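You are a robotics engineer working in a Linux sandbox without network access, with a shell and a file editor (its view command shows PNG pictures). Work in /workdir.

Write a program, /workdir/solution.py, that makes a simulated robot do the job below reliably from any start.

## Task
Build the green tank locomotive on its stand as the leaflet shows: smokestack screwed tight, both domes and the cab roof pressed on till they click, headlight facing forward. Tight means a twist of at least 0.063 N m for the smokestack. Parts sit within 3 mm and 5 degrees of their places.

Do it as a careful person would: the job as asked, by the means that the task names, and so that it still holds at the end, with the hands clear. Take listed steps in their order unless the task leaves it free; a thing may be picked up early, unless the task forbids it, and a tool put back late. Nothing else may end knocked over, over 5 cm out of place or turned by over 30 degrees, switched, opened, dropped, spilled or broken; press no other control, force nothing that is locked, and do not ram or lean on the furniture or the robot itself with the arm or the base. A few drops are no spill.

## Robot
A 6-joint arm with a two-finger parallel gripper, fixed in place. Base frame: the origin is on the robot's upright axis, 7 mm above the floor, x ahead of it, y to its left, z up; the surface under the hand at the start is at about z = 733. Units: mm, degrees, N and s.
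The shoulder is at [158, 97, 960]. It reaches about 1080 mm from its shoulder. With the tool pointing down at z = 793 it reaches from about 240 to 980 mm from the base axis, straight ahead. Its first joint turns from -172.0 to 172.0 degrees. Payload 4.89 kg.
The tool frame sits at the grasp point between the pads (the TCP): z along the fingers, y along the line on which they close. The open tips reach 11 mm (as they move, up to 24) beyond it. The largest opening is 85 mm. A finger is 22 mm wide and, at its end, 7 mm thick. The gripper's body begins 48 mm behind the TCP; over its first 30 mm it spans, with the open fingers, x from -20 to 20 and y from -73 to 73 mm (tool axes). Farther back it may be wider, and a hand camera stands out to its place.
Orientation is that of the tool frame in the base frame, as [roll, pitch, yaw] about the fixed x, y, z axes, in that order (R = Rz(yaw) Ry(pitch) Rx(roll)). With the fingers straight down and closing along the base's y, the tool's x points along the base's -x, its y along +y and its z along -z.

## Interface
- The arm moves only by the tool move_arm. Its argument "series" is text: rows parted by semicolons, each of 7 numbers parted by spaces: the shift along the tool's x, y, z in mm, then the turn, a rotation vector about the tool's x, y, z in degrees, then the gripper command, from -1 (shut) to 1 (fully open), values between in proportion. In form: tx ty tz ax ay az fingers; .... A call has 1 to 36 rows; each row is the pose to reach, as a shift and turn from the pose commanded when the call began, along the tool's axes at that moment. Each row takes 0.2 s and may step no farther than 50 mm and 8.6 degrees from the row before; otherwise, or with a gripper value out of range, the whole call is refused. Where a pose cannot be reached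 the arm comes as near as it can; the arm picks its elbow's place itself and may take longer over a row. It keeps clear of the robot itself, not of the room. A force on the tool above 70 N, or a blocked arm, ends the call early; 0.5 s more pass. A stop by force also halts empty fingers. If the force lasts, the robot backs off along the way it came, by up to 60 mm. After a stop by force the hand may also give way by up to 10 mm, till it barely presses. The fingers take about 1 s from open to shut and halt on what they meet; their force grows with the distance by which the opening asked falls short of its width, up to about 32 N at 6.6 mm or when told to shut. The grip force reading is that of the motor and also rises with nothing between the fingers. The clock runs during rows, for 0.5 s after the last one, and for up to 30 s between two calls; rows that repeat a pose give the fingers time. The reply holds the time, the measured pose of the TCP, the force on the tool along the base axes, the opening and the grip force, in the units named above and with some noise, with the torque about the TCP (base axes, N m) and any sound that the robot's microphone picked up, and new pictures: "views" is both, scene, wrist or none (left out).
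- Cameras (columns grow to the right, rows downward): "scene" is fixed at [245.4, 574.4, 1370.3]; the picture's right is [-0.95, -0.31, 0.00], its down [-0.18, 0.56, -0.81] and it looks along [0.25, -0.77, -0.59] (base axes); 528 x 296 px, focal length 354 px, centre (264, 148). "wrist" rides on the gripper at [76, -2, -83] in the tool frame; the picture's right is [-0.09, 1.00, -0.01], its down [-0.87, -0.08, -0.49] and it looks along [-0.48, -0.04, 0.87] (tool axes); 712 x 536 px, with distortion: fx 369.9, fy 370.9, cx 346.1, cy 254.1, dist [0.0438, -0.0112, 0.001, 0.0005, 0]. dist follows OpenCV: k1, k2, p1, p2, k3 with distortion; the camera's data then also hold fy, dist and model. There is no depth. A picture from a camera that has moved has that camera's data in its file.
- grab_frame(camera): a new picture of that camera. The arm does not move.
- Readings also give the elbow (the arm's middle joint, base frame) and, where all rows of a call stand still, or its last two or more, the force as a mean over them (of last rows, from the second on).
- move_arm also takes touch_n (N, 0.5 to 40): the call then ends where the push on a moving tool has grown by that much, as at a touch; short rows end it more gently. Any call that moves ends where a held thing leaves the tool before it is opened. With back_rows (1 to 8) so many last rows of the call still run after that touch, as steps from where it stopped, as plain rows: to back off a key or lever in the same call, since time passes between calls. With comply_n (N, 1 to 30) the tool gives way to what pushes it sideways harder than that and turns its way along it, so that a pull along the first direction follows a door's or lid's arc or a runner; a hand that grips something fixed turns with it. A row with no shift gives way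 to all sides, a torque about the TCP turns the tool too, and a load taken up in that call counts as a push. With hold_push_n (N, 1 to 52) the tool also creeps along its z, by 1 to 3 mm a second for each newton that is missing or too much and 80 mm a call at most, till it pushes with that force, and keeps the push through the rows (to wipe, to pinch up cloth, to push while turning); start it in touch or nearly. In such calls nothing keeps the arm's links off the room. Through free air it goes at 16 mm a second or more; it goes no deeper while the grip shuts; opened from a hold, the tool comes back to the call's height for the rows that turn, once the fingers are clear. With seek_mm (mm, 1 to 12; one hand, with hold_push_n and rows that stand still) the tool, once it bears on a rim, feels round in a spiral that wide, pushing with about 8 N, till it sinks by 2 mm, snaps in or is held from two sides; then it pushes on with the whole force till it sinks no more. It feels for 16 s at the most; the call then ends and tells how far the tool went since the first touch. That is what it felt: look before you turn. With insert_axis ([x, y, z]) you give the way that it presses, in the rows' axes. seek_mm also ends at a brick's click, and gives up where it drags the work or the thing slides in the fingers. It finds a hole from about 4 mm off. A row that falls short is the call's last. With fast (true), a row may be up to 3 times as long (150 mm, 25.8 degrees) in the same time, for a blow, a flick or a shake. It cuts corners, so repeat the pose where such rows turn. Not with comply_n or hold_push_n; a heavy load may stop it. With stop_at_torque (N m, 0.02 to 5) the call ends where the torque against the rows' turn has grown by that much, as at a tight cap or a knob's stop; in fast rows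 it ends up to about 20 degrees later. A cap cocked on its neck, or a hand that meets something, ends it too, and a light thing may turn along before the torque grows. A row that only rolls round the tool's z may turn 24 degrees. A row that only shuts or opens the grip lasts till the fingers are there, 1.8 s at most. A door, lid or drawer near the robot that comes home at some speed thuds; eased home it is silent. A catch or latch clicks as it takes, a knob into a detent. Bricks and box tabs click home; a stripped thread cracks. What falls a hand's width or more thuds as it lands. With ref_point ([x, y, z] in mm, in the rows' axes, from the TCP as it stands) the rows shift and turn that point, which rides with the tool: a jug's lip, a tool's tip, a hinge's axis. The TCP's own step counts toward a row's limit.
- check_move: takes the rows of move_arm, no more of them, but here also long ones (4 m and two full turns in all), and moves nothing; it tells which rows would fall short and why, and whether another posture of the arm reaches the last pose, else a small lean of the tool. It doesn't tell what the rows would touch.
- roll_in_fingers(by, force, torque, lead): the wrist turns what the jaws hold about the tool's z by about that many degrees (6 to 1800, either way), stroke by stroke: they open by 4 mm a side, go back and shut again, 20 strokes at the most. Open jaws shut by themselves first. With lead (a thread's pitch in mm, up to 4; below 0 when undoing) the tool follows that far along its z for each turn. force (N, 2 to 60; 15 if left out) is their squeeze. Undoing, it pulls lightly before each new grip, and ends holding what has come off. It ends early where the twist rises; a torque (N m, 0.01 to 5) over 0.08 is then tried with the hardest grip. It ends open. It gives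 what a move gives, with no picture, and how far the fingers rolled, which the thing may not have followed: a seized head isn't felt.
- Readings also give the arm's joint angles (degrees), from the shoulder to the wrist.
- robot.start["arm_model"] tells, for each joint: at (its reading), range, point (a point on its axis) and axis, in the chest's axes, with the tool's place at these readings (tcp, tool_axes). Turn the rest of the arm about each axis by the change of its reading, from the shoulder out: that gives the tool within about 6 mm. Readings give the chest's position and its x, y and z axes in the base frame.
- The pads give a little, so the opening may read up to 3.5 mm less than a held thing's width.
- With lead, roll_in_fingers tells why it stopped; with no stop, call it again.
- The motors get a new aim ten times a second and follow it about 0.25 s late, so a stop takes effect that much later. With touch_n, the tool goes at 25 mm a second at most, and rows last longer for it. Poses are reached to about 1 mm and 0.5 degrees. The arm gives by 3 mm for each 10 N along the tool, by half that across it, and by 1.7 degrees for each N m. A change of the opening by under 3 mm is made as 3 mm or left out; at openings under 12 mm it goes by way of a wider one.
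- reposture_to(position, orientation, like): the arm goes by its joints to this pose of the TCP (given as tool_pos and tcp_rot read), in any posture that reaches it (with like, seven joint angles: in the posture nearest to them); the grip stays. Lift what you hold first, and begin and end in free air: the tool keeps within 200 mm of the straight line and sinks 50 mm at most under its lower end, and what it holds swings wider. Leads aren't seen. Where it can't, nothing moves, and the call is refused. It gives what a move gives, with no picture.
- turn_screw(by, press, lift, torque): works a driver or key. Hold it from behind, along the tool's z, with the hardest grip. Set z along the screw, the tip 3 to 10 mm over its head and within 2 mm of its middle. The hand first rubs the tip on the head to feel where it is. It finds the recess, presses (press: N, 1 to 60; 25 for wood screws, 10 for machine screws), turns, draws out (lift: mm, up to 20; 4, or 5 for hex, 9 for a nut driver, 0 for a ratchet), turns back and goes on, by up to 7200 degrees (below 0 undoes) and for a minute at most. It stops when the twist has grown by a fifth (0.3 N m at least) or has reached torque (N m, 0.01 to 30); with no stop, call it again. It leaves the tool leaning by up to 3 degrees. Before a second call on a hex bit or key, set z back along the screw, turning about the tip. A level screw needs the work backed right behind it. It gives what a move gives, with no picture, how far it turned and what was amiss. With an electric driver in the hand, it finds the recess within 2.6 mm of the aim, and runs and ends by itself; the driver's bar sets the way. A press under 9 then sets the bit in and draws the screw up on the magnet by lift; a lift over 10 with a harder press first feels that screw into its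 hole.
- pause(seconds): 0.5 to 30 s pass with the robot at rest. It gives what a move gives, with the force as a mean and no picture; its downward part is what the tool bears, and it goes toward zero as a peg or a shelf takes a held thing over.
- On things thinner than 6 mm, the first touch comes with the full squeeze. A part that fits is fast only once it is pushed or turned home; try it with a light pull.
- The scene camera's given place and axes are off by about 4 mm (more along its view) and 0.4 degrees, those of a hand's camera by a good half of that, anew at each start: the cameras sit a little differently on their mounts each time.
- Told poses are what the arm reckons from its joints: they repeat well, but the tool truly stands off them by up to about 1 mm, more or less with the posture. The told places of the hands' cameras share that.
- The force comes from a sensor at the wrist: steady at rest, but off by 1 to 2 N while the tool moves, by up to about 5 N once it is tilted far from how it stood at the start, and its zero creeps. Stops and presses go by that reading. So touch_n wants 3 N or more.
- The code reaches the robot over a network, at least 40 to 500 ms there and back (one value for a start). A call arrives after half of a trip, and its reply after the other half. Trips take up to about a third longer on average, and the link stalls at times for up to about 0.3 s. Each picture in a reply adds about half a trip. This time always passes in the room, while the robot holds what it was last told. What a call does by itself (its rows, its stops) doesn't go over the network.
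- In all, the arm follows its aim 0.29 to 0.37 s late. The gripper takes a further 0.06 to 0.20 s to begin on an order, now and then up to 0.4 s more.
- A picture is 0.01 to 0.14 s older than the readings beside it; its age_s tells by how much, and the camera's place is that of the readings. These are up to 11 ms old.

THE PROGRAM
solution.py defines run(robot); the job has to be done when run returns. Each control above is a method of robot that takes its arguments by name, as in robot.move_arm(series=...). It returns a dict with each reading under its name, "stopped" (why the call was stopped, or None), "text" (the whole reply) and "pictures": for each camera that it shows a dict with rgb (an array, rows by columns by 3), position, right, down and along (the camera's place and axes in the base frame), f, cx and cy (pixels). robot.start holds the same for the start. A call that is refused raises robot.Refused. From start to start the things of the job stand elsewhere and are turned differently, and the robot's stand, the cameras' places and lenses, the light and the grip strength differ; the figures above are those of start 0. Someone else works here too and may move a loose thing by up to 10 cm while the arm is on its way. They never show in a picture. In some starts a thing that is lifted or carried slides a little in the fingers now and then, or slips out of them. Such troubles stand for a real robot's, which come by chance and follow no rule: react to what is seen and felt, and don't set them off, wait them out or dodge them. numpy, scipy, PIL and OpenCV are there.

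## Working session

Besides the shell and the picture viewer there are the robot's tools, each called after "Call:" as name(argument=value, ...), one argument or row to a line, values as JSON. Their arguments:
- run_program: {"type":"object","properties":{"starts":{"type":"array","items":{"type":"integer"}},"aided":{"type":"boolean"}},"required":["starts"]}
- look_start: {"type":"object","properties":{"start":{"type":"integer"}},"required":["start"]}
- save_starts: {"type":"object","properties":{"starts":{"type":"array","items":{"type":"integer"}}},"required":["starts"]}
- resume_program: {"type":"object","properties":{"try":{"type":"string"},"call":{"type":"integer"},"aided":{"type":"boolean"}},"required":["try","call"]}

Start 0 reads:
time_s: 0.0
tool_pos: [529.3, -283.5, 1076.4]
tcp_rot: [180.0, 0.1, -180.0]
ft_force: [0.0, 0.0, 0.0]
ft_torque: [0.0, 0.0, 0.0]
width: 85.3
finger_force: 0.1
joint angles: [-45.3, 6.0, 0.0, 93.4, 99.5, 90.0, -45.3]
elbow: [96.0, -26.9, 1382.9]
chest position: [-0.1, 0.1, 959.9]
chest axes: [[1.0, 0.0, 0.0], [0.0, 1.0, 0.0], [0.0, 0.0, 1.0]]
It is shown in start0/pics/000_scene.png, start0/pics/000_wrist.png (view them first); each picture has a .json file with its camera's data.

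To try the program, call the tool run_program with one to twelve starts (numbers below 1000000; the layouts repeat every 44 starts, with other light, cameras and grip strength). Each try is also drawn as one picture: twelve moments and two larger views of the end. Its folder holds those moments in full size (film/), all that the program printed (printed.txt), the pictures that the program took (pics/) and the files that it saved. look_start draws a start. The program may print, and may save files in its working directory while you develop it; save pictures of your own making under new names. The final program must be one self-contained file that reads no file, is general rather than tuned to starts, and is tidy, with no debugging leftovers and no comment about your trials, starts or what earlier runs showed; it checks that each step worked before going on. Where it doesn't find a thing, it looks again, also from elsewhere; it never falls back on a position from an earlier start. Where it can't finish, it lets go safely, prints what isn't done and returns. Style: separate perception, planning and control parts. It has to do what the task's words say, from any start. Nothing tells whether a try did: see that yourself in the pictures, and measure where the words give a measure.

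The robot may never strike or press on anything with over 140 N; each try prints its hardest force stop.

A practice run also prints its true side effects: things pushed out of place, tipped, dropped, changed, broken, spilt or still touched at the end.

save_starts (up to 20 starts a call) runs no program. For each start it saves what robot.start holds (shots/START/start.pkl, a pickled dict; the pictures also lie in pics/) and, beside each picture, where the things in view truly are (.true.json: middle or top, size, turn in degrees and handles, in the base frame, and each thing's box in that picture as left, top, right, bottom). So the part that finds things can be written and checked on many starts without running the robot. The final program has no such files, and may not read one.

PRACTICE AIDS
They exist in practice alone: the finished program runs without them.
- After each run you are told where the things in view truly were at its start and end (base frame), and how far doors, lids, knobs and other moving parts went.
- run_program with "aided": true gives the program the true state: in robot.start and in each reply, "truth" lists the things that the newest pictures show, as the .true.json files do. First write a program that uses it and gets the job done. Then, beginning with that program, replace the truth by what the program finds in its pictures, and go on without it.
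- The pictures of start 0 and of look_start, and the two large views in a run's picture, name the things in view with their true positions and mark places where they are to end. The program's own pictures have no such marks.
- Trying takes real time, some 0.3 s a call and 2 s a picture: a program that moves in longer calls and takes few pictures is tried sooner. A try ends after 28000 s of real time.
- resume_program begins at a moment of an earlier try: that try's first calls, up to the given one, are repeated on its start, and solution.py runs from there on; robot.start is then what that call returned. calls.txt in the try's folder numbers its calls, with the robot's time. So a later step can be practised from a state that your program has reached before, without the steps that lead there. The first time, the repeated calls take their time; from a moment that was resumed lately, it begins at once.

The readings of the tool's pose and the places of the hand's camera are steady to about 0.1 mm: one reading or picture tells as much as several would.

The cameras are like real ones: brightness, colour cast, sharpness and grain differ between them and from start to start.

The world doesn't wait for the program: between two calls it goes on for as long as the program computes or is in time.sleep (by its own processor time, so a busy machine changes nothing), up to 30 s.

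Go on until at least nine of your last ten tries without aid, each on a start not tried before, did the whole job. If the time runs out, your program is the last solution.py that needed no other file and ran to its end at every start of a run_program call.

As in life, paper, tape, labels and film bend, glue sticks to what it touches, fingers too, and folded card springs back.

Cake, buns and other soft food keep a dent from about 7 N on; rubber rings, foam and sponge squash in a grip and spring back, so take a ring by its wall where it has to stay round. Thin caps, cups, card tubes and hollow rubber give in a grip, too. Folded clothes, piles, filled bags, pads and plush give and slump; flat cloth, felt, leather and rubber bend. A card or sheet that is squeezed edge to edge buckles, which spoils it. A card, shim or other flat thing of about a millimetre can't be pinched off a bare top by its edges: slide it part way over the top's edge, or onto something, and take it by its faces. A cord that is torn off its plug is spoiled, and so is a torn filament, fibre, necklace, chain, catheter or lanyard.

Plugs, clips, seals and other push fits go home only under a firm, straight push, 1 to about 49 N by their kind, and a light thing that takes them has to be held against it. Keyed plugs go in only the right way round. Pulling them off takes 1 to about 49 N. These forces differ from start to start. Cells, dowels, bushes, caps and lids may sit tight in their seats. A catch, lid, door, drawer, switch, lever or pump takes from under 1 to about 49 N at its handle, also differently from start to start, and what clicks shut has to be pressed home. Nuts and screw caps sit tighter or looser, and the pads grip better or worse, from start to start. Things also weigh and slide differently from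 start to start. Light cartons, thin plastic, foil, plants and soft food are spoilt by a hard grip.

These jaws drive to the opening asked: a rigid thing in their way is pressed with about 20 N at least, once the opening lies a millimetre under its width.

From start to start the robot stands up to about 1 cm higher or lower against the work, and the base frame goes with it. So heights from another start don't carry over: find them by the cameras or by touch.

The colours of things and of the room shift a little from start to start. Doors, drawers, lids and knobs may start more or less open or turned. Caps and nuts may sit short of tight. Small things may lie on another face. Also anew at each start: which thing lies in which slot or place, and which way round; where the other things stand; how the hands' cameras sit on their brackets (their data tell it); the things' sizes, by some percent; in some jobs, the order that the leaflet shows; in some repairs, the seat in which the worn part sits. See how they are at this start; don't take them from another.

```bash
cd /workdir && ls -laR . | head -50 && cat start0/pics/*.json; nproc; free -g; python3 -c "import cv2, scipy, numpy; print(cv2.__version__, scipy.__version__, numpy.__version__)"
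```

```text
.:
total 16
drwxr-xr-x  4 agent agent 4096 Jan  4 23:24 .
drwxr-xr-x 22 root  root  4096 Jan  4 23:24 ..
drwxr-xr-x  2 agent agent 4096 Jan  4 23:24 pics
drwxr-xr-x  3 agent agent 4096 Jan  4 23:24 start0

./pics:
total 8
drwxr-xr-x 2 agent agent 4096 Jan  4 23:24 .
drwxr-xr-x 4 agent agent 4096 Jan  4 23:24 ..

./start0:
total 12
drwxr-xr-x 3 agent agent 4096 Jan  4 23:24 .
drwxr-xr-x 4 agent agent 4096 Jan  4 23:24 ..
drwxr-xr-x 2 agent agent 4096 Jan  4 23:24 pics

./start0/pics:
total 728
drwxr-xr-x 2 agent agent   4096 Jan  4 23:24 .
drwxr-xr-x 3 agent agent   4096 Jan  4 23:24 ..
-rw-r--r-- 1 agent agent    197 Jan  1  1970 000_scene.json
-rw-r--r-- 1 agent agent 241185 Jan  1  1970 000_scene.png
-rw-r--r-- 1 agent agent    275 Jan  1  1970 000_wrist.json
-rw-r--r-- 1 agent agent 485929 Jan  1  1970 000_wrist.png
{"position": [245.4, 574.4, 1370.3], "right": [-0.9509, -0.3095, 0.0], "down": [-0.1835, 0.5637, -0.8054], "along": [0.2493, -0.7658, -0.5928], "f": 353.7, "cx": 264.0, "cy": 148.0, "age_s": 0.044}{"position": [452.6, -284.1, 1160.2], "right": [0.0858, 0.9963, 0.0075], "down": [0.8696, -0.0786, 0.4874], "along": [0.4862, -0.0353, -0.8732], "f": 369.9, "cx": 346.1, "cy": 254.1, "fy": 370.9, "dist": [0.0438, -0.0112, 0.001, 0.0005, 0], "model": "radial", "age_s": 0.024}2
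               total        used        free      shared  buff/cache   available
Mem:               3           0           3           0           0           3
Swap:              0           0           0
4.12.0 1.16.1 2.3.5
```

View /workdir/start0/pics/000_scene.png

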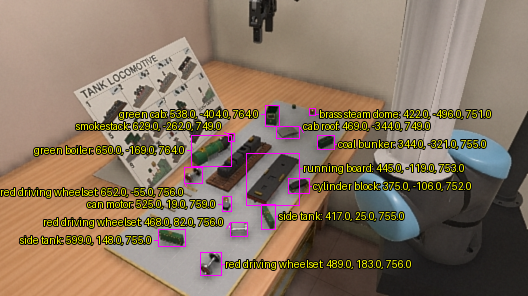

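View /workdir/start0/pics/000_wrist.png

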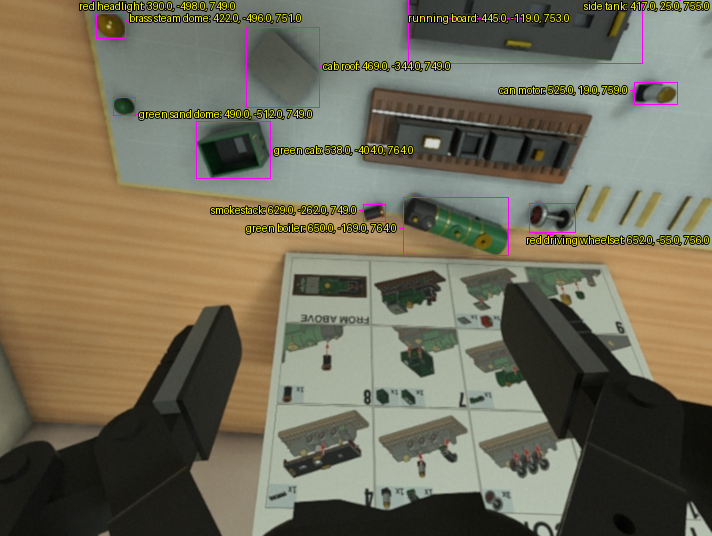

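Call:
save_starts(
  starts=[0,1,2,3,4,5,6,7,8,9,10,11,12,13,14,15,16,17,18,19],
)

```text
shots/0: start.pkl, pics/000_scene.true.json, pics/000_wrist.true.json
shots/1: start.pkl, pics/000_scene.true.json, pics/000_wrist.true.json
shots/2: start.pkl, pics/000_scene.true.json, pics/000_wrist.true.json
shots/3: start.pkl, pics/000_scene.true.json, pics/000_wrist.true.json
shots/4: start.pkl, pics/000_scene.true.json, pics/000_wrist.true.json
shots/5: start.pkl, pics/000_scene.true.json, pics/000_wrist.true.json
shots/6: start.pkl, pics/000_scene.true.json, pics/000_wrist.true.json
shots/7: start.pkl, pics/000_scene.true.json, pics/000_wrist.true.json
shots/8: start.pkl, pics/000_scene.true.json, pics/000_wrist.true.json
shots/9: start.pkl, pics/000_scene.true.json, pics/000_wrist.true.json
shots/10: start.pkl, pics/000_scene.true.json, pics/000_wrist.true.json
shots/11: start.pkl, pics/000_scene.true.json, pics/000_wrist.true.json
shots/12: start.pkl, pics/000_scene.true.json, pics/000_wrist.true.json
shots/13: start.pkl, pics/000_scene.true.json, pics/000_wrist.true.json
shots/14: start.pkl, pics/000_scene.true.json, pics/000_wrist.true.json
shots/15: start.pkl, pics/000_scene.true.json, pics/000_wrist.true.json
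shots/16: start.pkl, pics/000_scene.true.json, pics/000_wrist.true.json
shots/17: start.pkl, pics/000_scene.true.json, pics/000_wrist.true.json
shots/18: start.pkl, pics/000_scene.true.json, pics/000_wrist.true.json
shots/19: start.pkl, pics/000_scene.true.json, pics/000_wrist.true.json
```

Call:
look_start(
  start=1,
)

```text
time_s: 0.0
tool_pos: [614.3, -46.4, 1040.5]
tcp_rot: [-180.0, -0.1, -179.9]
ft_force: [0.0, 0.0, 0.0]
ft_torque: [0.0, 0.0, 0.0]
width: 85.2
finger_force: 0.1
joint angles: [-18.8, 8.2, 0.0, 96.2, 104.3, 90.0, -18.8]
elbow: [120.1, -12.8, 1381.0]
chest position: [-0.2, 0.0, 959.9]
chest axes: [[1.0, 0.0003, 0.0], [-0.0003, 1.0, 0.0], [0.0, 0.0, 1.0]]
pictures: runs/002_start1/pics/000_scene.png, runs/002_start1/pics/000_wrist.png
```

```bash
cd /workdir && ls -R shots/0; cat shots/0/pics/000_scene.true.json; echo; cat shots/0/pics/000_wrist.true.json; python3 -c "
import pickle
d=pickle.load(open('shots/0/start.pkl','rb'))
for k,v in d.items():
    if k!='pictures': print(k,repr(v))
for k,v in d['pictures'].items():
    print(k,{a:(b if a!='rgb' else b.shape) for a,b in v.items()})
"
```

```text
shots/0:
pics
start.pkl

shots/0/pics:
000_scene.json
000_scene.png
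000_scene.true.json
000_wrist.json
000_wrist.png
000_wrist.true.json
{"time_s": 0.0, "things": [{"name": "red driving wheelset", "centre": [489.0, 183.0, 756.0], "size": [28.0, 37.0, 28.0], "yaw": 171.0, "tilt": 0, "foot_top_z": [742.0, 770.0], "box": [200, 252, 221, 275]}, {"name": "red driving wheelset", "centre": [652.0, -55.0, 756.0], "size": [28.0, 37.0, 28.0], "yaw": -15.0, "tilt": 0, "foot_top_z": [742.0, 770.0], "box": [184, 167, 202, 183]}, {"name": "red driving wheelset", "centre": [468.0, 82.0, 756.0], "size": [28.0, 37.0, 28.0], "yaw": -68.0, "tilt": 0, "foot_top_z": [742.0, 770.0], "box": [230, 222, 247, 236]}, {"name": "can motor", "centre": [525.0, 19.0, 759.0], "size": [16.0, 16.0, 34.0], "yaw": 89.0, "tilt": 0, "foot_top_z": [742.0, 776.0], "box": [222, 196, 231, 211]}, {"name": "cylinder block", "centre": [375.0, -106.0, 752.0], "size": [19.0, 56.0, 19.0], "yaw": 138.0, "tilt": 0, "foot_top_z": [742.0, 761.0], "box": [288, 178, 309, 193]}, {"name": "running board", "centre": [445.0, -119.0, 753.0], "size": [207.0, 57.0, 21.0], "yaw": 79.0, "tilt": 0, "foot_top_z": [742.0, 763.0], "box": [246, 153, 299, 205]}, {"name": "side tank", "centre": [417.0, 25.0, 755.0], "size": [55.0, 11.0, 26.0], "yaw": -50.0, "tilt": 0, "foot_top_z": [742.0, 768.0], "box": [261, 204, 275, 229]}, {"name": "side tank", "centre": [599.0, 148.0, 755.0], "size": [55.0, 11.0, 26.0], "yaw": 180.0, "tilt": 0, "foot_top_z": [742.0, 768.0], "box": [158, 229, 185, 246]}, {"name": "green boiler", "centre": [650.0, -169.0, 764.0], "size": [122.0, 34.0, 45.0], "yaw": 65.0, "tilt": 0, "foot_top_z": [742.0, 787.0], "box": [191, 135, 231, 166]}, {"name": "green cab", "centre": [538.0, -404.0, 764.0], "size": [37.0, 55.0, 45.0], "yaw": 7.0, "tilt": 0, "foot_top_z": [742.0, 787.0], "box": [265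, 105, 279, 126]}, {"name": "coal bunker", "centre": [344.0, -321.0, 755.0], "size": [19.0, 51.0, 25.0], "yaw": 145.0, "tilt": 0, "foot_top_z": [742.0, 767.0], "box": [317, 135, 334, 149]}, {"name": "red headlight", "centre": [390.0, -498.0, 749.0], "size": [14.0, 12.0, 14.0], "yaw": 127.0, "tilt": 0, "foot_top_z": [742.0, 756.0]}, {"name": "cab roof", "centre": [469.0, -344.0, 749.0], "size": [41.0, 58.0, 15.0], "yaw": 134.0, "tilt": 0, "foot_top_z": [742.0, 757.0], "box": [276, 126, 299, 138]}, {"name": "smokestack", "centre": [629.0, -262.0, 749.0], "size": [16.0, 16.0, 22.0], "yaw": -76.0, "tilt": 87, "foot_top_z": [741.0, 758.0], "box": [228, 133, 234, 141]}, {"name": "green sand dome", "centre": [490.0, -512.0, 749.0], "size": [16.0, 16.0, 15.0], "yaw": 78.0, "tilt": 0, "foot_top_z": [742.0, 757.0]}, {"name": "brass steam dome", "centre": [422.0, -496.0, 751.0], "size": [19.0, 19.0, 19.0], "yaw": -131.0, "tilt": 0, "foot_top_z": [742.0, 760.0], "box": [309, 108, 315, 115]}]}
{"time_s": 0.0, "things": [{"name": "red driving wheelset", "centre": [489.0, 183.0, 756.0], "size": [28.0, 37.0, 28.0], "yaw": 171.0, "tilt": 0, "foot_top_z": [742.0, 770.0]}, {"name": "red driving wheelset", "centre": [652.0, -55.0, 756.0], "size": [28.0, 37.0, 28.0], "yaw": -15.0, "tilt": 0, "foot_top_z": [742.0, 770.0], "box": [529, 203, 575, 232]}, {"name": "red driving wheelset", "centre": [468.0, 82.0, 756.0], "size": [28.0, 37.0, 28.0], "yaw": -68.0, "tilt": 0, "foot_top_z": [742.0, 770.0]}, {"name": "can motor", "centre": [525.0, 19.0, 759.0], "size": [16.0, 16.0, 34.0], "yaw": 89.0, "tilt": 0, "foot_top_z": [742.0, 776.0], "box": [634, 82, 677, 104]}, {"name": "cylinder block", "centre": [375.0, -106.0, 752.0], "size": [19.0, 56.0, 19.0], "yaw": 138.0, "tilt": 0, "foot_top_z": [742.0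, 761.0]}, {"name": "running board", "centre": [445.0, -119.0, 753.0], "size": [207.0, 57.0, 21.0], "yaw": 79.0, "tilt": 0, "foot_top_z": [742.0, 763.0], "box": [408, -31, 642, 63]}, {"name": "side tank", "centre": [417.0, 25.0, 755.0], "size": [55.0, 11.0, 26.0], "yaw": -50.0, "tilt": 0, "foot_top_z": [742.0, 768.0], "box": [656, -32, 704, -10]}, {"name": "side tank", "centre": [599.0, 148.0, 755.0], "size": [55.0, 11.0, 26.0], "yaw": 180.0, "tilt": 0, "foot_top_z": [742.0, 768.0]}, {"name": "green boiler", "centre": [650.0, -169.0, 764.0], "size": [122.0, 34.0, 45.0], "yaw": 65.0, "tilt": 0, "foot_top_z": [742.0, 787.0], "box": [403, 197, 508, 255]}, {"name": "green cab", "centre": [538.0, -404.0, 764.0], "size": [37.0, 55.0, 45.0], "yaw": 7.0, "tilt": 0, "foot_top_z": [742.0, 787.0], "box": [196, 121, 270, 178]}, {"name": "coal bunker", "centre": [344.0, -321.0, 755.0], "size": [19.0, 51.0, 25.0], "yaw": 145.0, "tilt": 0, "foot_top_z": [742.0, 767.0]}, {"name": "red headlight", "centre": [390.0, -498.0, 749.0], "size": [14.0, 12.0, 14.0], "yaw": 127.0, "tilt": 0, "foot_top_z": [742.0, 756.0], "box": [79, -30, 108, -6]}, {"name": "cab roof", "centre": [469.0, -344.0, 749.0], "size": [41.0, 58.0, 15.0], "yaw": 134.0, "tilt": 0, "foot_top_z": [742.0, 757.0], "box": [246, 27, 319, 107]}, {"name": "smokestack", "centre": [629.0, -262.0, 749.0], "size": [16.0, 16.0, 22.0], "yaw": -76.0, "tilt": 87, "foot_top_z": [741.0, 758.0], "box": [363, 204, 385, 221]}, {"name": "green sand dome", "centre": [490.0, -512.0, 749.0], "size": [16.0, 16.0, 15.0], "yaw": 78.0, "tilt": 0, "foot_top_z": [742.0, 757.0], "box": [113, 97, 135, 115]}, {"name": "brass steam dome", "centre": [422.0, -496.0, 751.0], "size": [19.0, 19.0, 19.0], "yaw": -131.0, "tilt": 0, "foot_top_z": [742.0, 760.0], "box":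 [96, 13, 125, 38]}]}stopped None
text 'time_s: 0.0\ntool_pos: [529.3, -283.5, 1076.4]\ntcp_rot: [180.0, 0.1, -180.0]\nft_force: [0.0, 0.0, 0.0]\nft_torque: [0.0, 0.0, 0.0]\nwidth: 85.3\nfinger_force: 0.1\njoint angles: [-45.3, 6.0, 0.0, 93.4, 99.5, 90.0, -45.3]\nelbow: [96.0, -26.9, 1382.9]\nchest position: [-0.1, 0.1, 959.9]\nchest axes: [[1.0, 0.0, 0.0], [0.0, 1.0, 0.0], [0.0, 0.0, 1.0]]'
time_s 0.0
tool_pos [529.3, -283.5, 1076.4]
tcp_rot [180.0, 0.1, -180.0]
ft_force [0.0, 0.0, 0.0]
ft_torque [0.0, 0.0, 0.0]
width 85.3
finger_force 0.1
joint angles [-45.3, 6.0, 0.0, 93.4, 99.5, 90.0, -45.3]
elbow [96.0, -26.9, 1382.9]
chest position [-0.1, 0.1, 959.9]
chest axes [[1.0, 0.0, 0.0], [0.0, 1.0, 0.0], [0.0, 0.0, 1.0]]
arm_model {'at': [-45.29, 6.03, 0.0, 93.4, 99.5, 89.99, -45.3], 'range': [[-170.0, 170.0], [-95.0, 112.0], [0.0, 0.0], [2.0, 164.0], [-66.0, 273.0], [-170.0, 170.0], [-175.0, 175.0]], 'point': [[60.0, 0.0, 0.0], [158.1, 97.1, 0.0], [158.1, 97.1, 0.0], [96.4, -26.8, 422.6], [368.4, -301.6, 358.4], [458.7, -212.3, 358.4], [529.1, -283.4, 258.6]], 'axis': [[0.0, 0.0, 1.0], [0.7107, 0.7035, 0.0], [0.0, 0.0, 0.0], [0.7107, 0.7035, 0.0], [-0.7107, -0.7035, 0.0], [-0.7035, 0.7107, -0.0012], [0.001, -0.0008, -1.0]], 'slides': [False, False, False, False, False, False, False], 'tcp': [529.3, -283.5, 116.5], 'tool_axes': [[-1.0, -0.0002, -0.001], [-0.0002, 1.0, -0.0008], [0.001, -0.0008, -1.0]]}
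scene {'position': array([ 245.4,  574.4, 1370.3]), 'right': array([-0.9509, -0.3095,  0.    ]), 'down': array([-0.1835,  0.5637, -0.8054]), 'along': array([ 0.2493, -0.7658, -0.5928]), 'f': 353.7, 'cx': 264.0, 'cy': 148.0, 'age_s': 0.044, 'rgb': (296, 528, 3)}
wrist {'position': array([ 452.6, -284.1, 1160.2]), 'right': array([0.0858, 0.9963, 0.0075]), 'down': array([ 0.8696, -0.0786,  0.4874]), 'along': array([ 0.4862, -0.0353, -0.8732]), 'f': 369.9, 'cx': 346.1, 'cy': 254.1, 'fy': 370.9, 'dist': array([ 0.0438, -0.0112,  0.001 ,  0.0005,  0.    ]), 'model': 'radial', 'age_s': 0.024, 'rgb': (536, 712, 3)}
```

View /workdir/runs/002_start1/pics/000_scene.png

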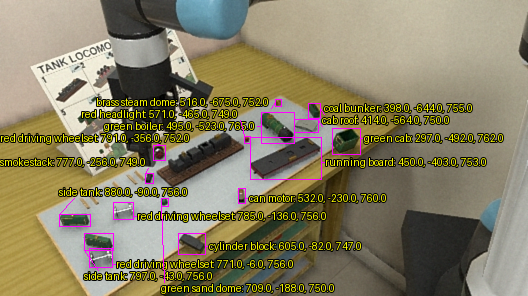

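View /workdir/runs/002_start1/pics/000_wrist.png

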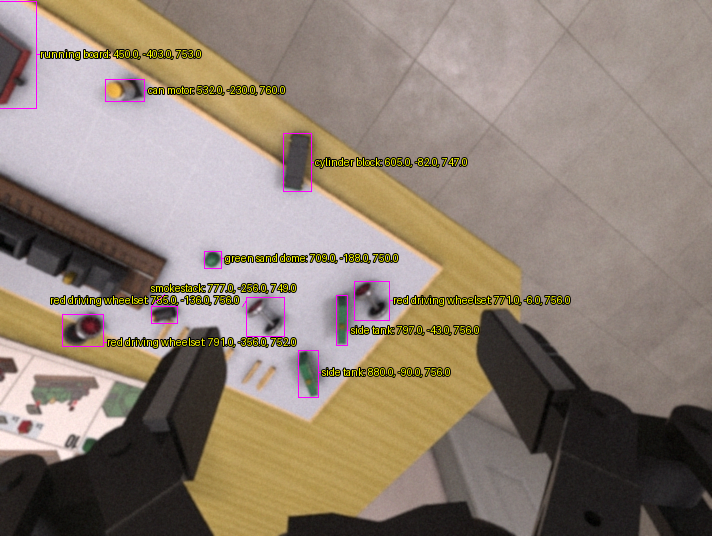

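Call:
save_starts(
  starts=[20,21,22,23,24,25,26,27,28,29,30,31],
)

```text
shots/20: start.pkl, pics/000_scene.true.json, pics/000_wrist.true.json
shots/21: start.pkl, pics/000_scene.true.json, pics/000_wrist.true.json
shots/22: start.pkl, pics/000_scene.true.json, pics/000_wrist.true.json
shots/23: start.pkl, pics/000_scene.true.json, pics/000_wrist.true.json
shots/24: start.pkl, pics/000_scene.true.json, pics/000_wrist.true.json
shots/25: start.pkl, pics/000_scene.true.json, pics/000_wrist.true.json
shots/26: start.pkl, pics/000_scene.true.json, pics/000_wrist.true.json
shots/27: start.pkl, pics/000_scene.true.json, pics/000_wrist.true.json
shots/28: start.pkl, pics/000_scene.true.json, pics/000_wrist.true.json
shots/29: start.pkl, pics/000_scene.true.json, pics/000_wrist.true.json
shots/30: start.pkl, pics/000_scene.true.json, pics/000_wrist.true.json
shots/31: start.pkl, pics/000_scene.true.json, pics/000_wrist.true.json
```

```bash
cd /workdir && python3 -c "
import json,pickle,collections
import numpy as np
D=collections.defaultdict(list)
for s in range(20):
    t=json.load(open(f'shots/{s}/pics/000_scene.true.json'))['things']
    d=pickle.load(open(f'shots/{s}/start.pkl','rb'))
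    print(s,len(t),d['tool_pos'],d['pictures']['scene']['position'],d['pictures']['scene']['rgb'].shape,d['pictures']['wrist']['rgb'].shape,d['pictures']['wrist']['f'])
    for o in t: D[o['name']].append((s,o))
for n,l in D.items():
    print(n,len(l))
    S=np.array([o['size'] for s,o in l]); print('  size',S.min(0),S.max(0))
    C=np.array([o['centre'] for s,o in l]); print('  centre',C.min(0),C.max(0))
    print('  tilts',[(s,o['tilt']) for s,o in l if o['tilt']>0])
    print('  keys',set(k for s,o in l for k in o))
"; pip list 2>/dev/null; which gcc g++ cc clang
```

```text
0 16 [529.3, -283.5, 1076.4] [ 245.4  574.4 1370.3] (296, 528, 3) (536, 712, 3) 369.9
1 16 [614.3, -46.4, 1040.5] [ 344.7  443.4 1441.1] (296, 528, 3) (536, 712, 3) 358.3
2 14 [548.7, 53.3, 1071.9] [ 800.9  361.1 1454.1] (296, 528, 3) (536, 712, 3) 307.8
3 16 [441.3, -300.9, 1071.1] [ 685.   247.9 1636.3] (296, 528, 3) (536, 712, 3) 365.3
4 14 [447.6, -65.0, 1008.7] [ 833.7  584.7 1602.5] (296, 528, 3) (536, 712, 3) 345.8
5 16 [143.6, -560.6, 1052.3] [ 501.1  465.3 1422.3] (296, 528, 3) (536, 712, 3) 390.3
6 16 [517.0, -348.9, 1100.5] [ 523.6  154.2 1573.6] (296, 528, 3) (536, 712, 3) 327.8
7 12 [557.0, 63.2, 1041.0] [ 262.  1057.3 1916.9] (296, 528, 3) (536, 712, 3) 393.5
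8 16 [431.0, -260.9, 1069.1] [ 729.3  401.1 1194.8] (296, 528, 3) (536, 712, 3) 327.9
9 16 [515.1, -298.6, 1085.0] [ 725.3  540.7 1833.2] (296, 528, 3) (536, 712, 3) 397.4
10 16 [454.8, -217.9, 1007.7] [ 206.7 -335.1 1788.9] (296, 528, 3) (536, 712, 3) 345.5
11 16 [418.3, -306.2, 1013.4] [ 684.7  353.9 1394.8] (296, 528, 3) (536, 712, 3) 326.6
12 16 [413.5, -321.2, 1041.7] [ 562.2  308.6 1465.7] (296, 528, 3) (536, 712, 3) 330.4
13 16 [556.4, -66.1, 1083.5] [ 228.1  680.2 1413.6] (296, 528, 3) (536, 712, 3) 328.8
14 14 [579.6, -225.1, 1030.6] [-256.9 -314.1 1666.6] (296, 528, 3) (536, 712, 3) 361.2
15 16 [531.3, -124.9, 1000.4] [-127.4 -534.5 1600.8] (296, 528, 3) (536, 712, 3) 366.6
16 16 [370.9, -341.7, 1075.3] [ 520.1  405.2 1541.3] (296, 528, 3) (536, 712, 3) 385.8
17 13 [560.1, 18.8, 1044.4] [ -34.9 -427.5 1600.1] (296, 528, 3) (536, 712, 3) 331.2
18 16 [376.0, -338.0, 1056.5] [ 577.8  230.  1463.9] (296, 528, 3) (536, 712, 3) 394.1
19 15 [338.8, -524.7, 1024.4] [ 223.7 -405.1 1792.6] (296, 528, 3) (536, 712, 3) 375.2
red driving wheelset 60
  size [26. 35. 26.] [28. 38. 28.]
  centre [ 304. -496.  743.] [888. 255. 772.]
  tilts [(1, 54), (1, 7), (1, 7), (3, 7), (3, 7), (3, 7), (7, 7), (7, 40), (7, 7), (8, 168), (8, 15), (10, 16), (11, 1), (12, 16), (13, 16), (14, 7), (14, 7), (14, 7), (16, 149)]
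  keys {'foot_top_z', 'name', 'size', 'yaw', 'centre', 'tilt', 'box'}
can motor 20
  size [15. 15. 32.] [16. 16. 35.]
  centre [ 315. -635.  755.] [853. 212. 776.]
  tilts []
  keys {'foot_top_z', 'name', 'size', 'yaw', 'centre', 'tilt', 'box'}
cylinder block 20
  size [18. 53. 19.] [19. 57. 20.]
  centre [ -16. -739.  740.] [808. 263. 768.]
  tilts [(1, 12), (4, 12), (8, 12), (12, 90)]
  keys {'foot_top_z', 'name', 'size', 'yaw', 'centre', 'tilt', 'box'}
running board 20
  size [196.  54.  20.] [212.  58.  22.]
  centre [ 306. -471.  749.] [691. -19. 769.]
  tilts [(12, 9), (17, 3)]
  keys {'foot_top_z', 'name', 'size', 'yaw', 'centre', 'tilt', 'box'}
side tank 40
  size [52. 10. 25.] [56. 11. 27.]
  centre [ 325. -512.  736.] [880. 284. 772.]
  tilts [(3, 14), (14, 13), (19, 90)]
  keys {'foot_top_z', 'name', 'size', 'yaw', 'centre', 'tilt', 'box'}
green boiler 20
  size [116.  32.  43.] [125.  34.  46.]
  centre [  31. -737.  760.] [ 650. -169.  781.]
  tilts [(6, 16), (13, 4), (14, 6)]
  keys {'foot_top_z', 'name', 'size', 'yaw', 'centre', 'tilt', 'box'}
green cab 20
  size [35. 52. 43.] [38. 56. 46.]
  centre [ 163. -737.  757.] [ 669. -251.  781.]
  tilts [(1, 16), (12, 11)]
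  keys {'foot_top_z', 'name', 'size', 'yaw', 'centre', 'tilt', 'box'}
coal bunker 20
  size [18. 48. 24.] [19. 52. 26.]
  centre [ 131. -793.  743.] [ 683. -197.  771.]
  tilts [(11, 14), (16, 17)]
  keys {'foot_top_z', 'name', 'size', 'yaw', 'centre', 'tilt', 'box'}
red headlight 11
  size [13. 11. 13.] [14. 12. 14.]
  centre [  64. -647.  745.] [ 571. -301.  756.]
  tilts []
  keys {'foot_top_z', 'name', 'size', 'yaw', 'centre', 'tilt', 'box'}
cab roof 20
  size [39. 55. 14.] [42. 59. 15.]
  centre [  61. -752.  746.] [ 495. -344.  766.]
  tilts [(7, 14)]
  keys {'foot_top_z', 'name', 'size', 'yaw', 'centre', 'tilt', 'box'}
smokestack 19
  size [15. 15. 21.] [16. 16. 23.]
  centre [ 116. -785.  738.] [ 777. -151.  766.]
  tilts [(0, 87), (1, 85), (2, 85), (3, 87), (4, 87), (5, 87), (6, 87), (8, 87), (9, 87), (10, 87), (11, 87), (12, 87), (13, 87), (14, 87), (15, 87), (16, 87), (17, 87), (18, 87), (19, 87)]
  keys {'foot_top_z', 'name', 'size', 'yaw', 'centre', 'tilt', 'box'}
green sand dome 12
  size [15. 15. 14.] [16. 16. 15.]
  centre [ 211. -666.  742.] [709. -93. 765.]
  tilts []
  keys {'foot_top_z', 'name', 'size', 'yaw', 'centre', 'tilt', 'box'}
brass steam dome 17
  size [18. 18. 18.] [19. 19. 19.]
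  centre [ 174. -797.  739.] [ 516. -203.  768.]
  tilts []
  keys {'foot_top_z', 'name', 'size', 'yaw', 'centre', 'tilt', 'box'}
tank locomotive kit board 4
  size [745. 289.  13.] [793. 307.  14.]
  centre [ 388. -470.  742.] [ 544. -409.  747.]
  tilts []
  keys {'foot_top_z', 'name', 'size', 'yaw', 'centre', 'tilt', 'box'}
locomotive frame stand 3
  size [225.  72.  56.] [234.  75.  58.]
  centre [ 422. -504.  768.] [615. -85. 777.]
  tilts []
  keys {'foot_top_z', 'name', 'size', 'yaw', 'centre', 'tilt', 'box'}which: no gcc in (/usr/local/sbin:/usr/local/bin:/usr/sbin:/usr/bin:/sbin:/bin)
which: no g++ in (/usr/local/sbin:/usr/local/bin:/usr/sbin:/usr/bin:/sbin:/bin)
which: no cc in (/usr/local/sbin:/usr/local/bin:/usr/sbin:/usr/bin:/sbin:/bin)
which: no clang in (/usr/local/sbin:/usr/local/bin:/usr/sbin:/usr/bin:/sbin:/bin)
```

```bash
cd /workdir && mkdir -p tmp && python3 -c "
import pickle,cv2,numpy as np
for k in range(4):
    ims=[]
    for s in range(k*8,k*8+8):
        d=pickle.load(open(f'shots/{s}/start.pkl','rb'))
        im=d['pictures']['wrist']['rgb'][:,:,::-1].copy()
        cv2.putText(im,str(s),(10,520),0,1,(0,255,255),2)
        ims.append(im)
    ims.append(np.zeros_like(ims[0]))
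    cv2.imwrite(f'tmp/w{k}.jpg',np.vstack([np.hstack(ims[i*3:i*3+3]) for i in range(3)]))
ims=[]
for s in range(16):
    d=pickle.load(open(f'shots/{s}/start.pkl','rb'))
    im=d['pictures']['scene']['rgb'][:,:,::-1].copy()
    cv2.putText(im,str(s),(10,280),0,1,(0,255,255),2)
    ims.append(im)
cv2.imwrite(f'tmp/s0.jpg',np.vstack([np.hstack(ims[i*4:i*4+4]) for i in range(4)]))
"; python3 -c "import sys; print(sys.version); import pkgutil; print([m.name for m in pkgutil.iter_modules() if 'site-packages' in str(m.module_finder)])"; grep -l "frame stand" shots/*/pics/*.true.json | head; python3 - <<'E'
import json,glob
for f in sorted(glob.glob('/workdir/shots/*/pics/000_scene.true.json')):
    for o in json.load(open(f))['things']:
        if 'stand' in o['name'] or 'kit' in o['name'] or o['name'] not in ['red driving wheelset','can motor','cylinder block','running board','side tank','green boiler','green cab','coal bunker','red headlight','cab roof','smokestack','green sand dome','brass steam dome']: print(f.split('/')[3],o)
E
```

```text
3.13.15 (main, Aug  5 2026, 12:25:43) [GCC 15.3.0]
['OpenGL', 'PIL', 'absl', 'etils', 'fsspec', 'glfw', 'importlib_resources', 'mujoco', 'numpy', 'scipy', 'typing_extensions', 'zipp']
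shots/10/pics/000_scene.true.json
shots/10/pics/000_wrist.true.json
shots/13/pics/000_scene.true.json
shots/13/pics/000_wrist.true.json
shots/20/pics/000_scene.true.json
shots/20/pics/000_wrist.true.json
shots/27/pics/000_scene.true.json
shots/27/pics/000_wrist.true.json
shots/9/pics/000_scene.true.json
shots/9/pics/000_wrist.true.json
10 {'name': 'tank locomotive kit board', 'centre': [388.0, -468.0, 745.0], 'size': [793.0, 307.0, 14.0], 'yaw': -137.0, 'tilt': 0, 'foot_top_z': [738.0, 752.0], 'box': [103, 78, 378, 211]}
10 {'name': 'locomotive frame stand', 'centre': [422.0, -504.0, 776.0], 'size': [234.0, 75.0, 58.0], 'yaw': -137.0, 'tilt': 0, 'foot_top_z': [747.0, 805.0], 'box': [196, 109, 276, 145]}
11 {'name': 'tank locomotive kit board', 'centre': [509.0, -432.0, 747.0], 'size': [774.0, 300.0, 14.0], 'yaw': -134.0, 'tilt': 0, 'foot_top_z': [740.0, 754.0], 'box': [88, 93, 334, 296]}
12 {'name': 'tank locomotive kit board', 'centre': [500.0, -470.0, 742.0], 'size': [762.0, 295.0, 14.0], 'yaw': -145.0, 'tilt': 0, 'foot_top_z': [735.0, 749.0], 'box': [108, 101, 374, 280]}
13 {'name': 'locomotive frame stand', 'centre': [582.0, -85.0, 768.0], 'size': [227.0, 73.0, 57.0], 'yaw': -105.0, 'tilt': 0, 'foot_top_z': [740.0, 796.0], 'box': [203, 131, 271, 186]}
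20 {'name': 'locomotive frame stand', 'centre': [449.0, -440.0, 778.0], 'size': [232.0, 75.0, 58.0], 'yaw': -145.0, 'tilt': 0, 'foot_top_z': [750.0, 807.0], 'box': [209, 135, 255, 196]}
26 {'name': 'tank locomotive kit board', 'centre': [501.0, -309.0, 747.0], 'size': [742.0, 288.0, 13.0], 'yaw': -124.0, 'tilt': 0, 'foot_top_z': [740.0, 754.0], 'box': [113, 62, 375, 244]}
27 {'name': 'locomotive frame stand', 'centre': [455.0, -353.0, 786.0], 'size': [229.0, 74.0, 57.0], 'yaw': -130.0, 'tilt': 0, 'foot_top_z': [758.0, 815.0], 'box': [263, 110, 313, 157]}
27 {'name': 'tank locomotive kit board', 'centre': [418.0, -321.0, 756.0], 'size': [777.0, 301.0, 14.0], 'yaw': -130.0, 'tilt': 0, 'foot_top_z': [749.0, 763.0], 'box': [196, 70, 378, 243]}
28 {'name': 'tank locomotive kit board', 'centre': [537.0, -293.0, 743.0], 'size': [790.0, 306.0, 14.0], 'yaw': -125.0, 'tilt': 0, 'foot_top_z': [736.0, 750.0], 'box': [162, 93, 302, 283]}
4 {'name': 'tank locomotive kit board', 'centre': [544.0, -409.0, 746.0], 'size': [745.0, 289.0, 13.0], 'yaw': -130.0, 'tilt': 0, 'foot_top_z': [739.0, 753.0], 'box': [140, 92, 305, 257]}
9 {'name': 'locomotive frame stand', 'centre': [615.0, -362.0, 777.0], 'size': [225.0, 72.0, 56.0], 'yaw': -131.0, 'tilt': 0, 'foot_top_z': [749.0, 805.0], 'box': [223, 127, 275, 179]}
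```

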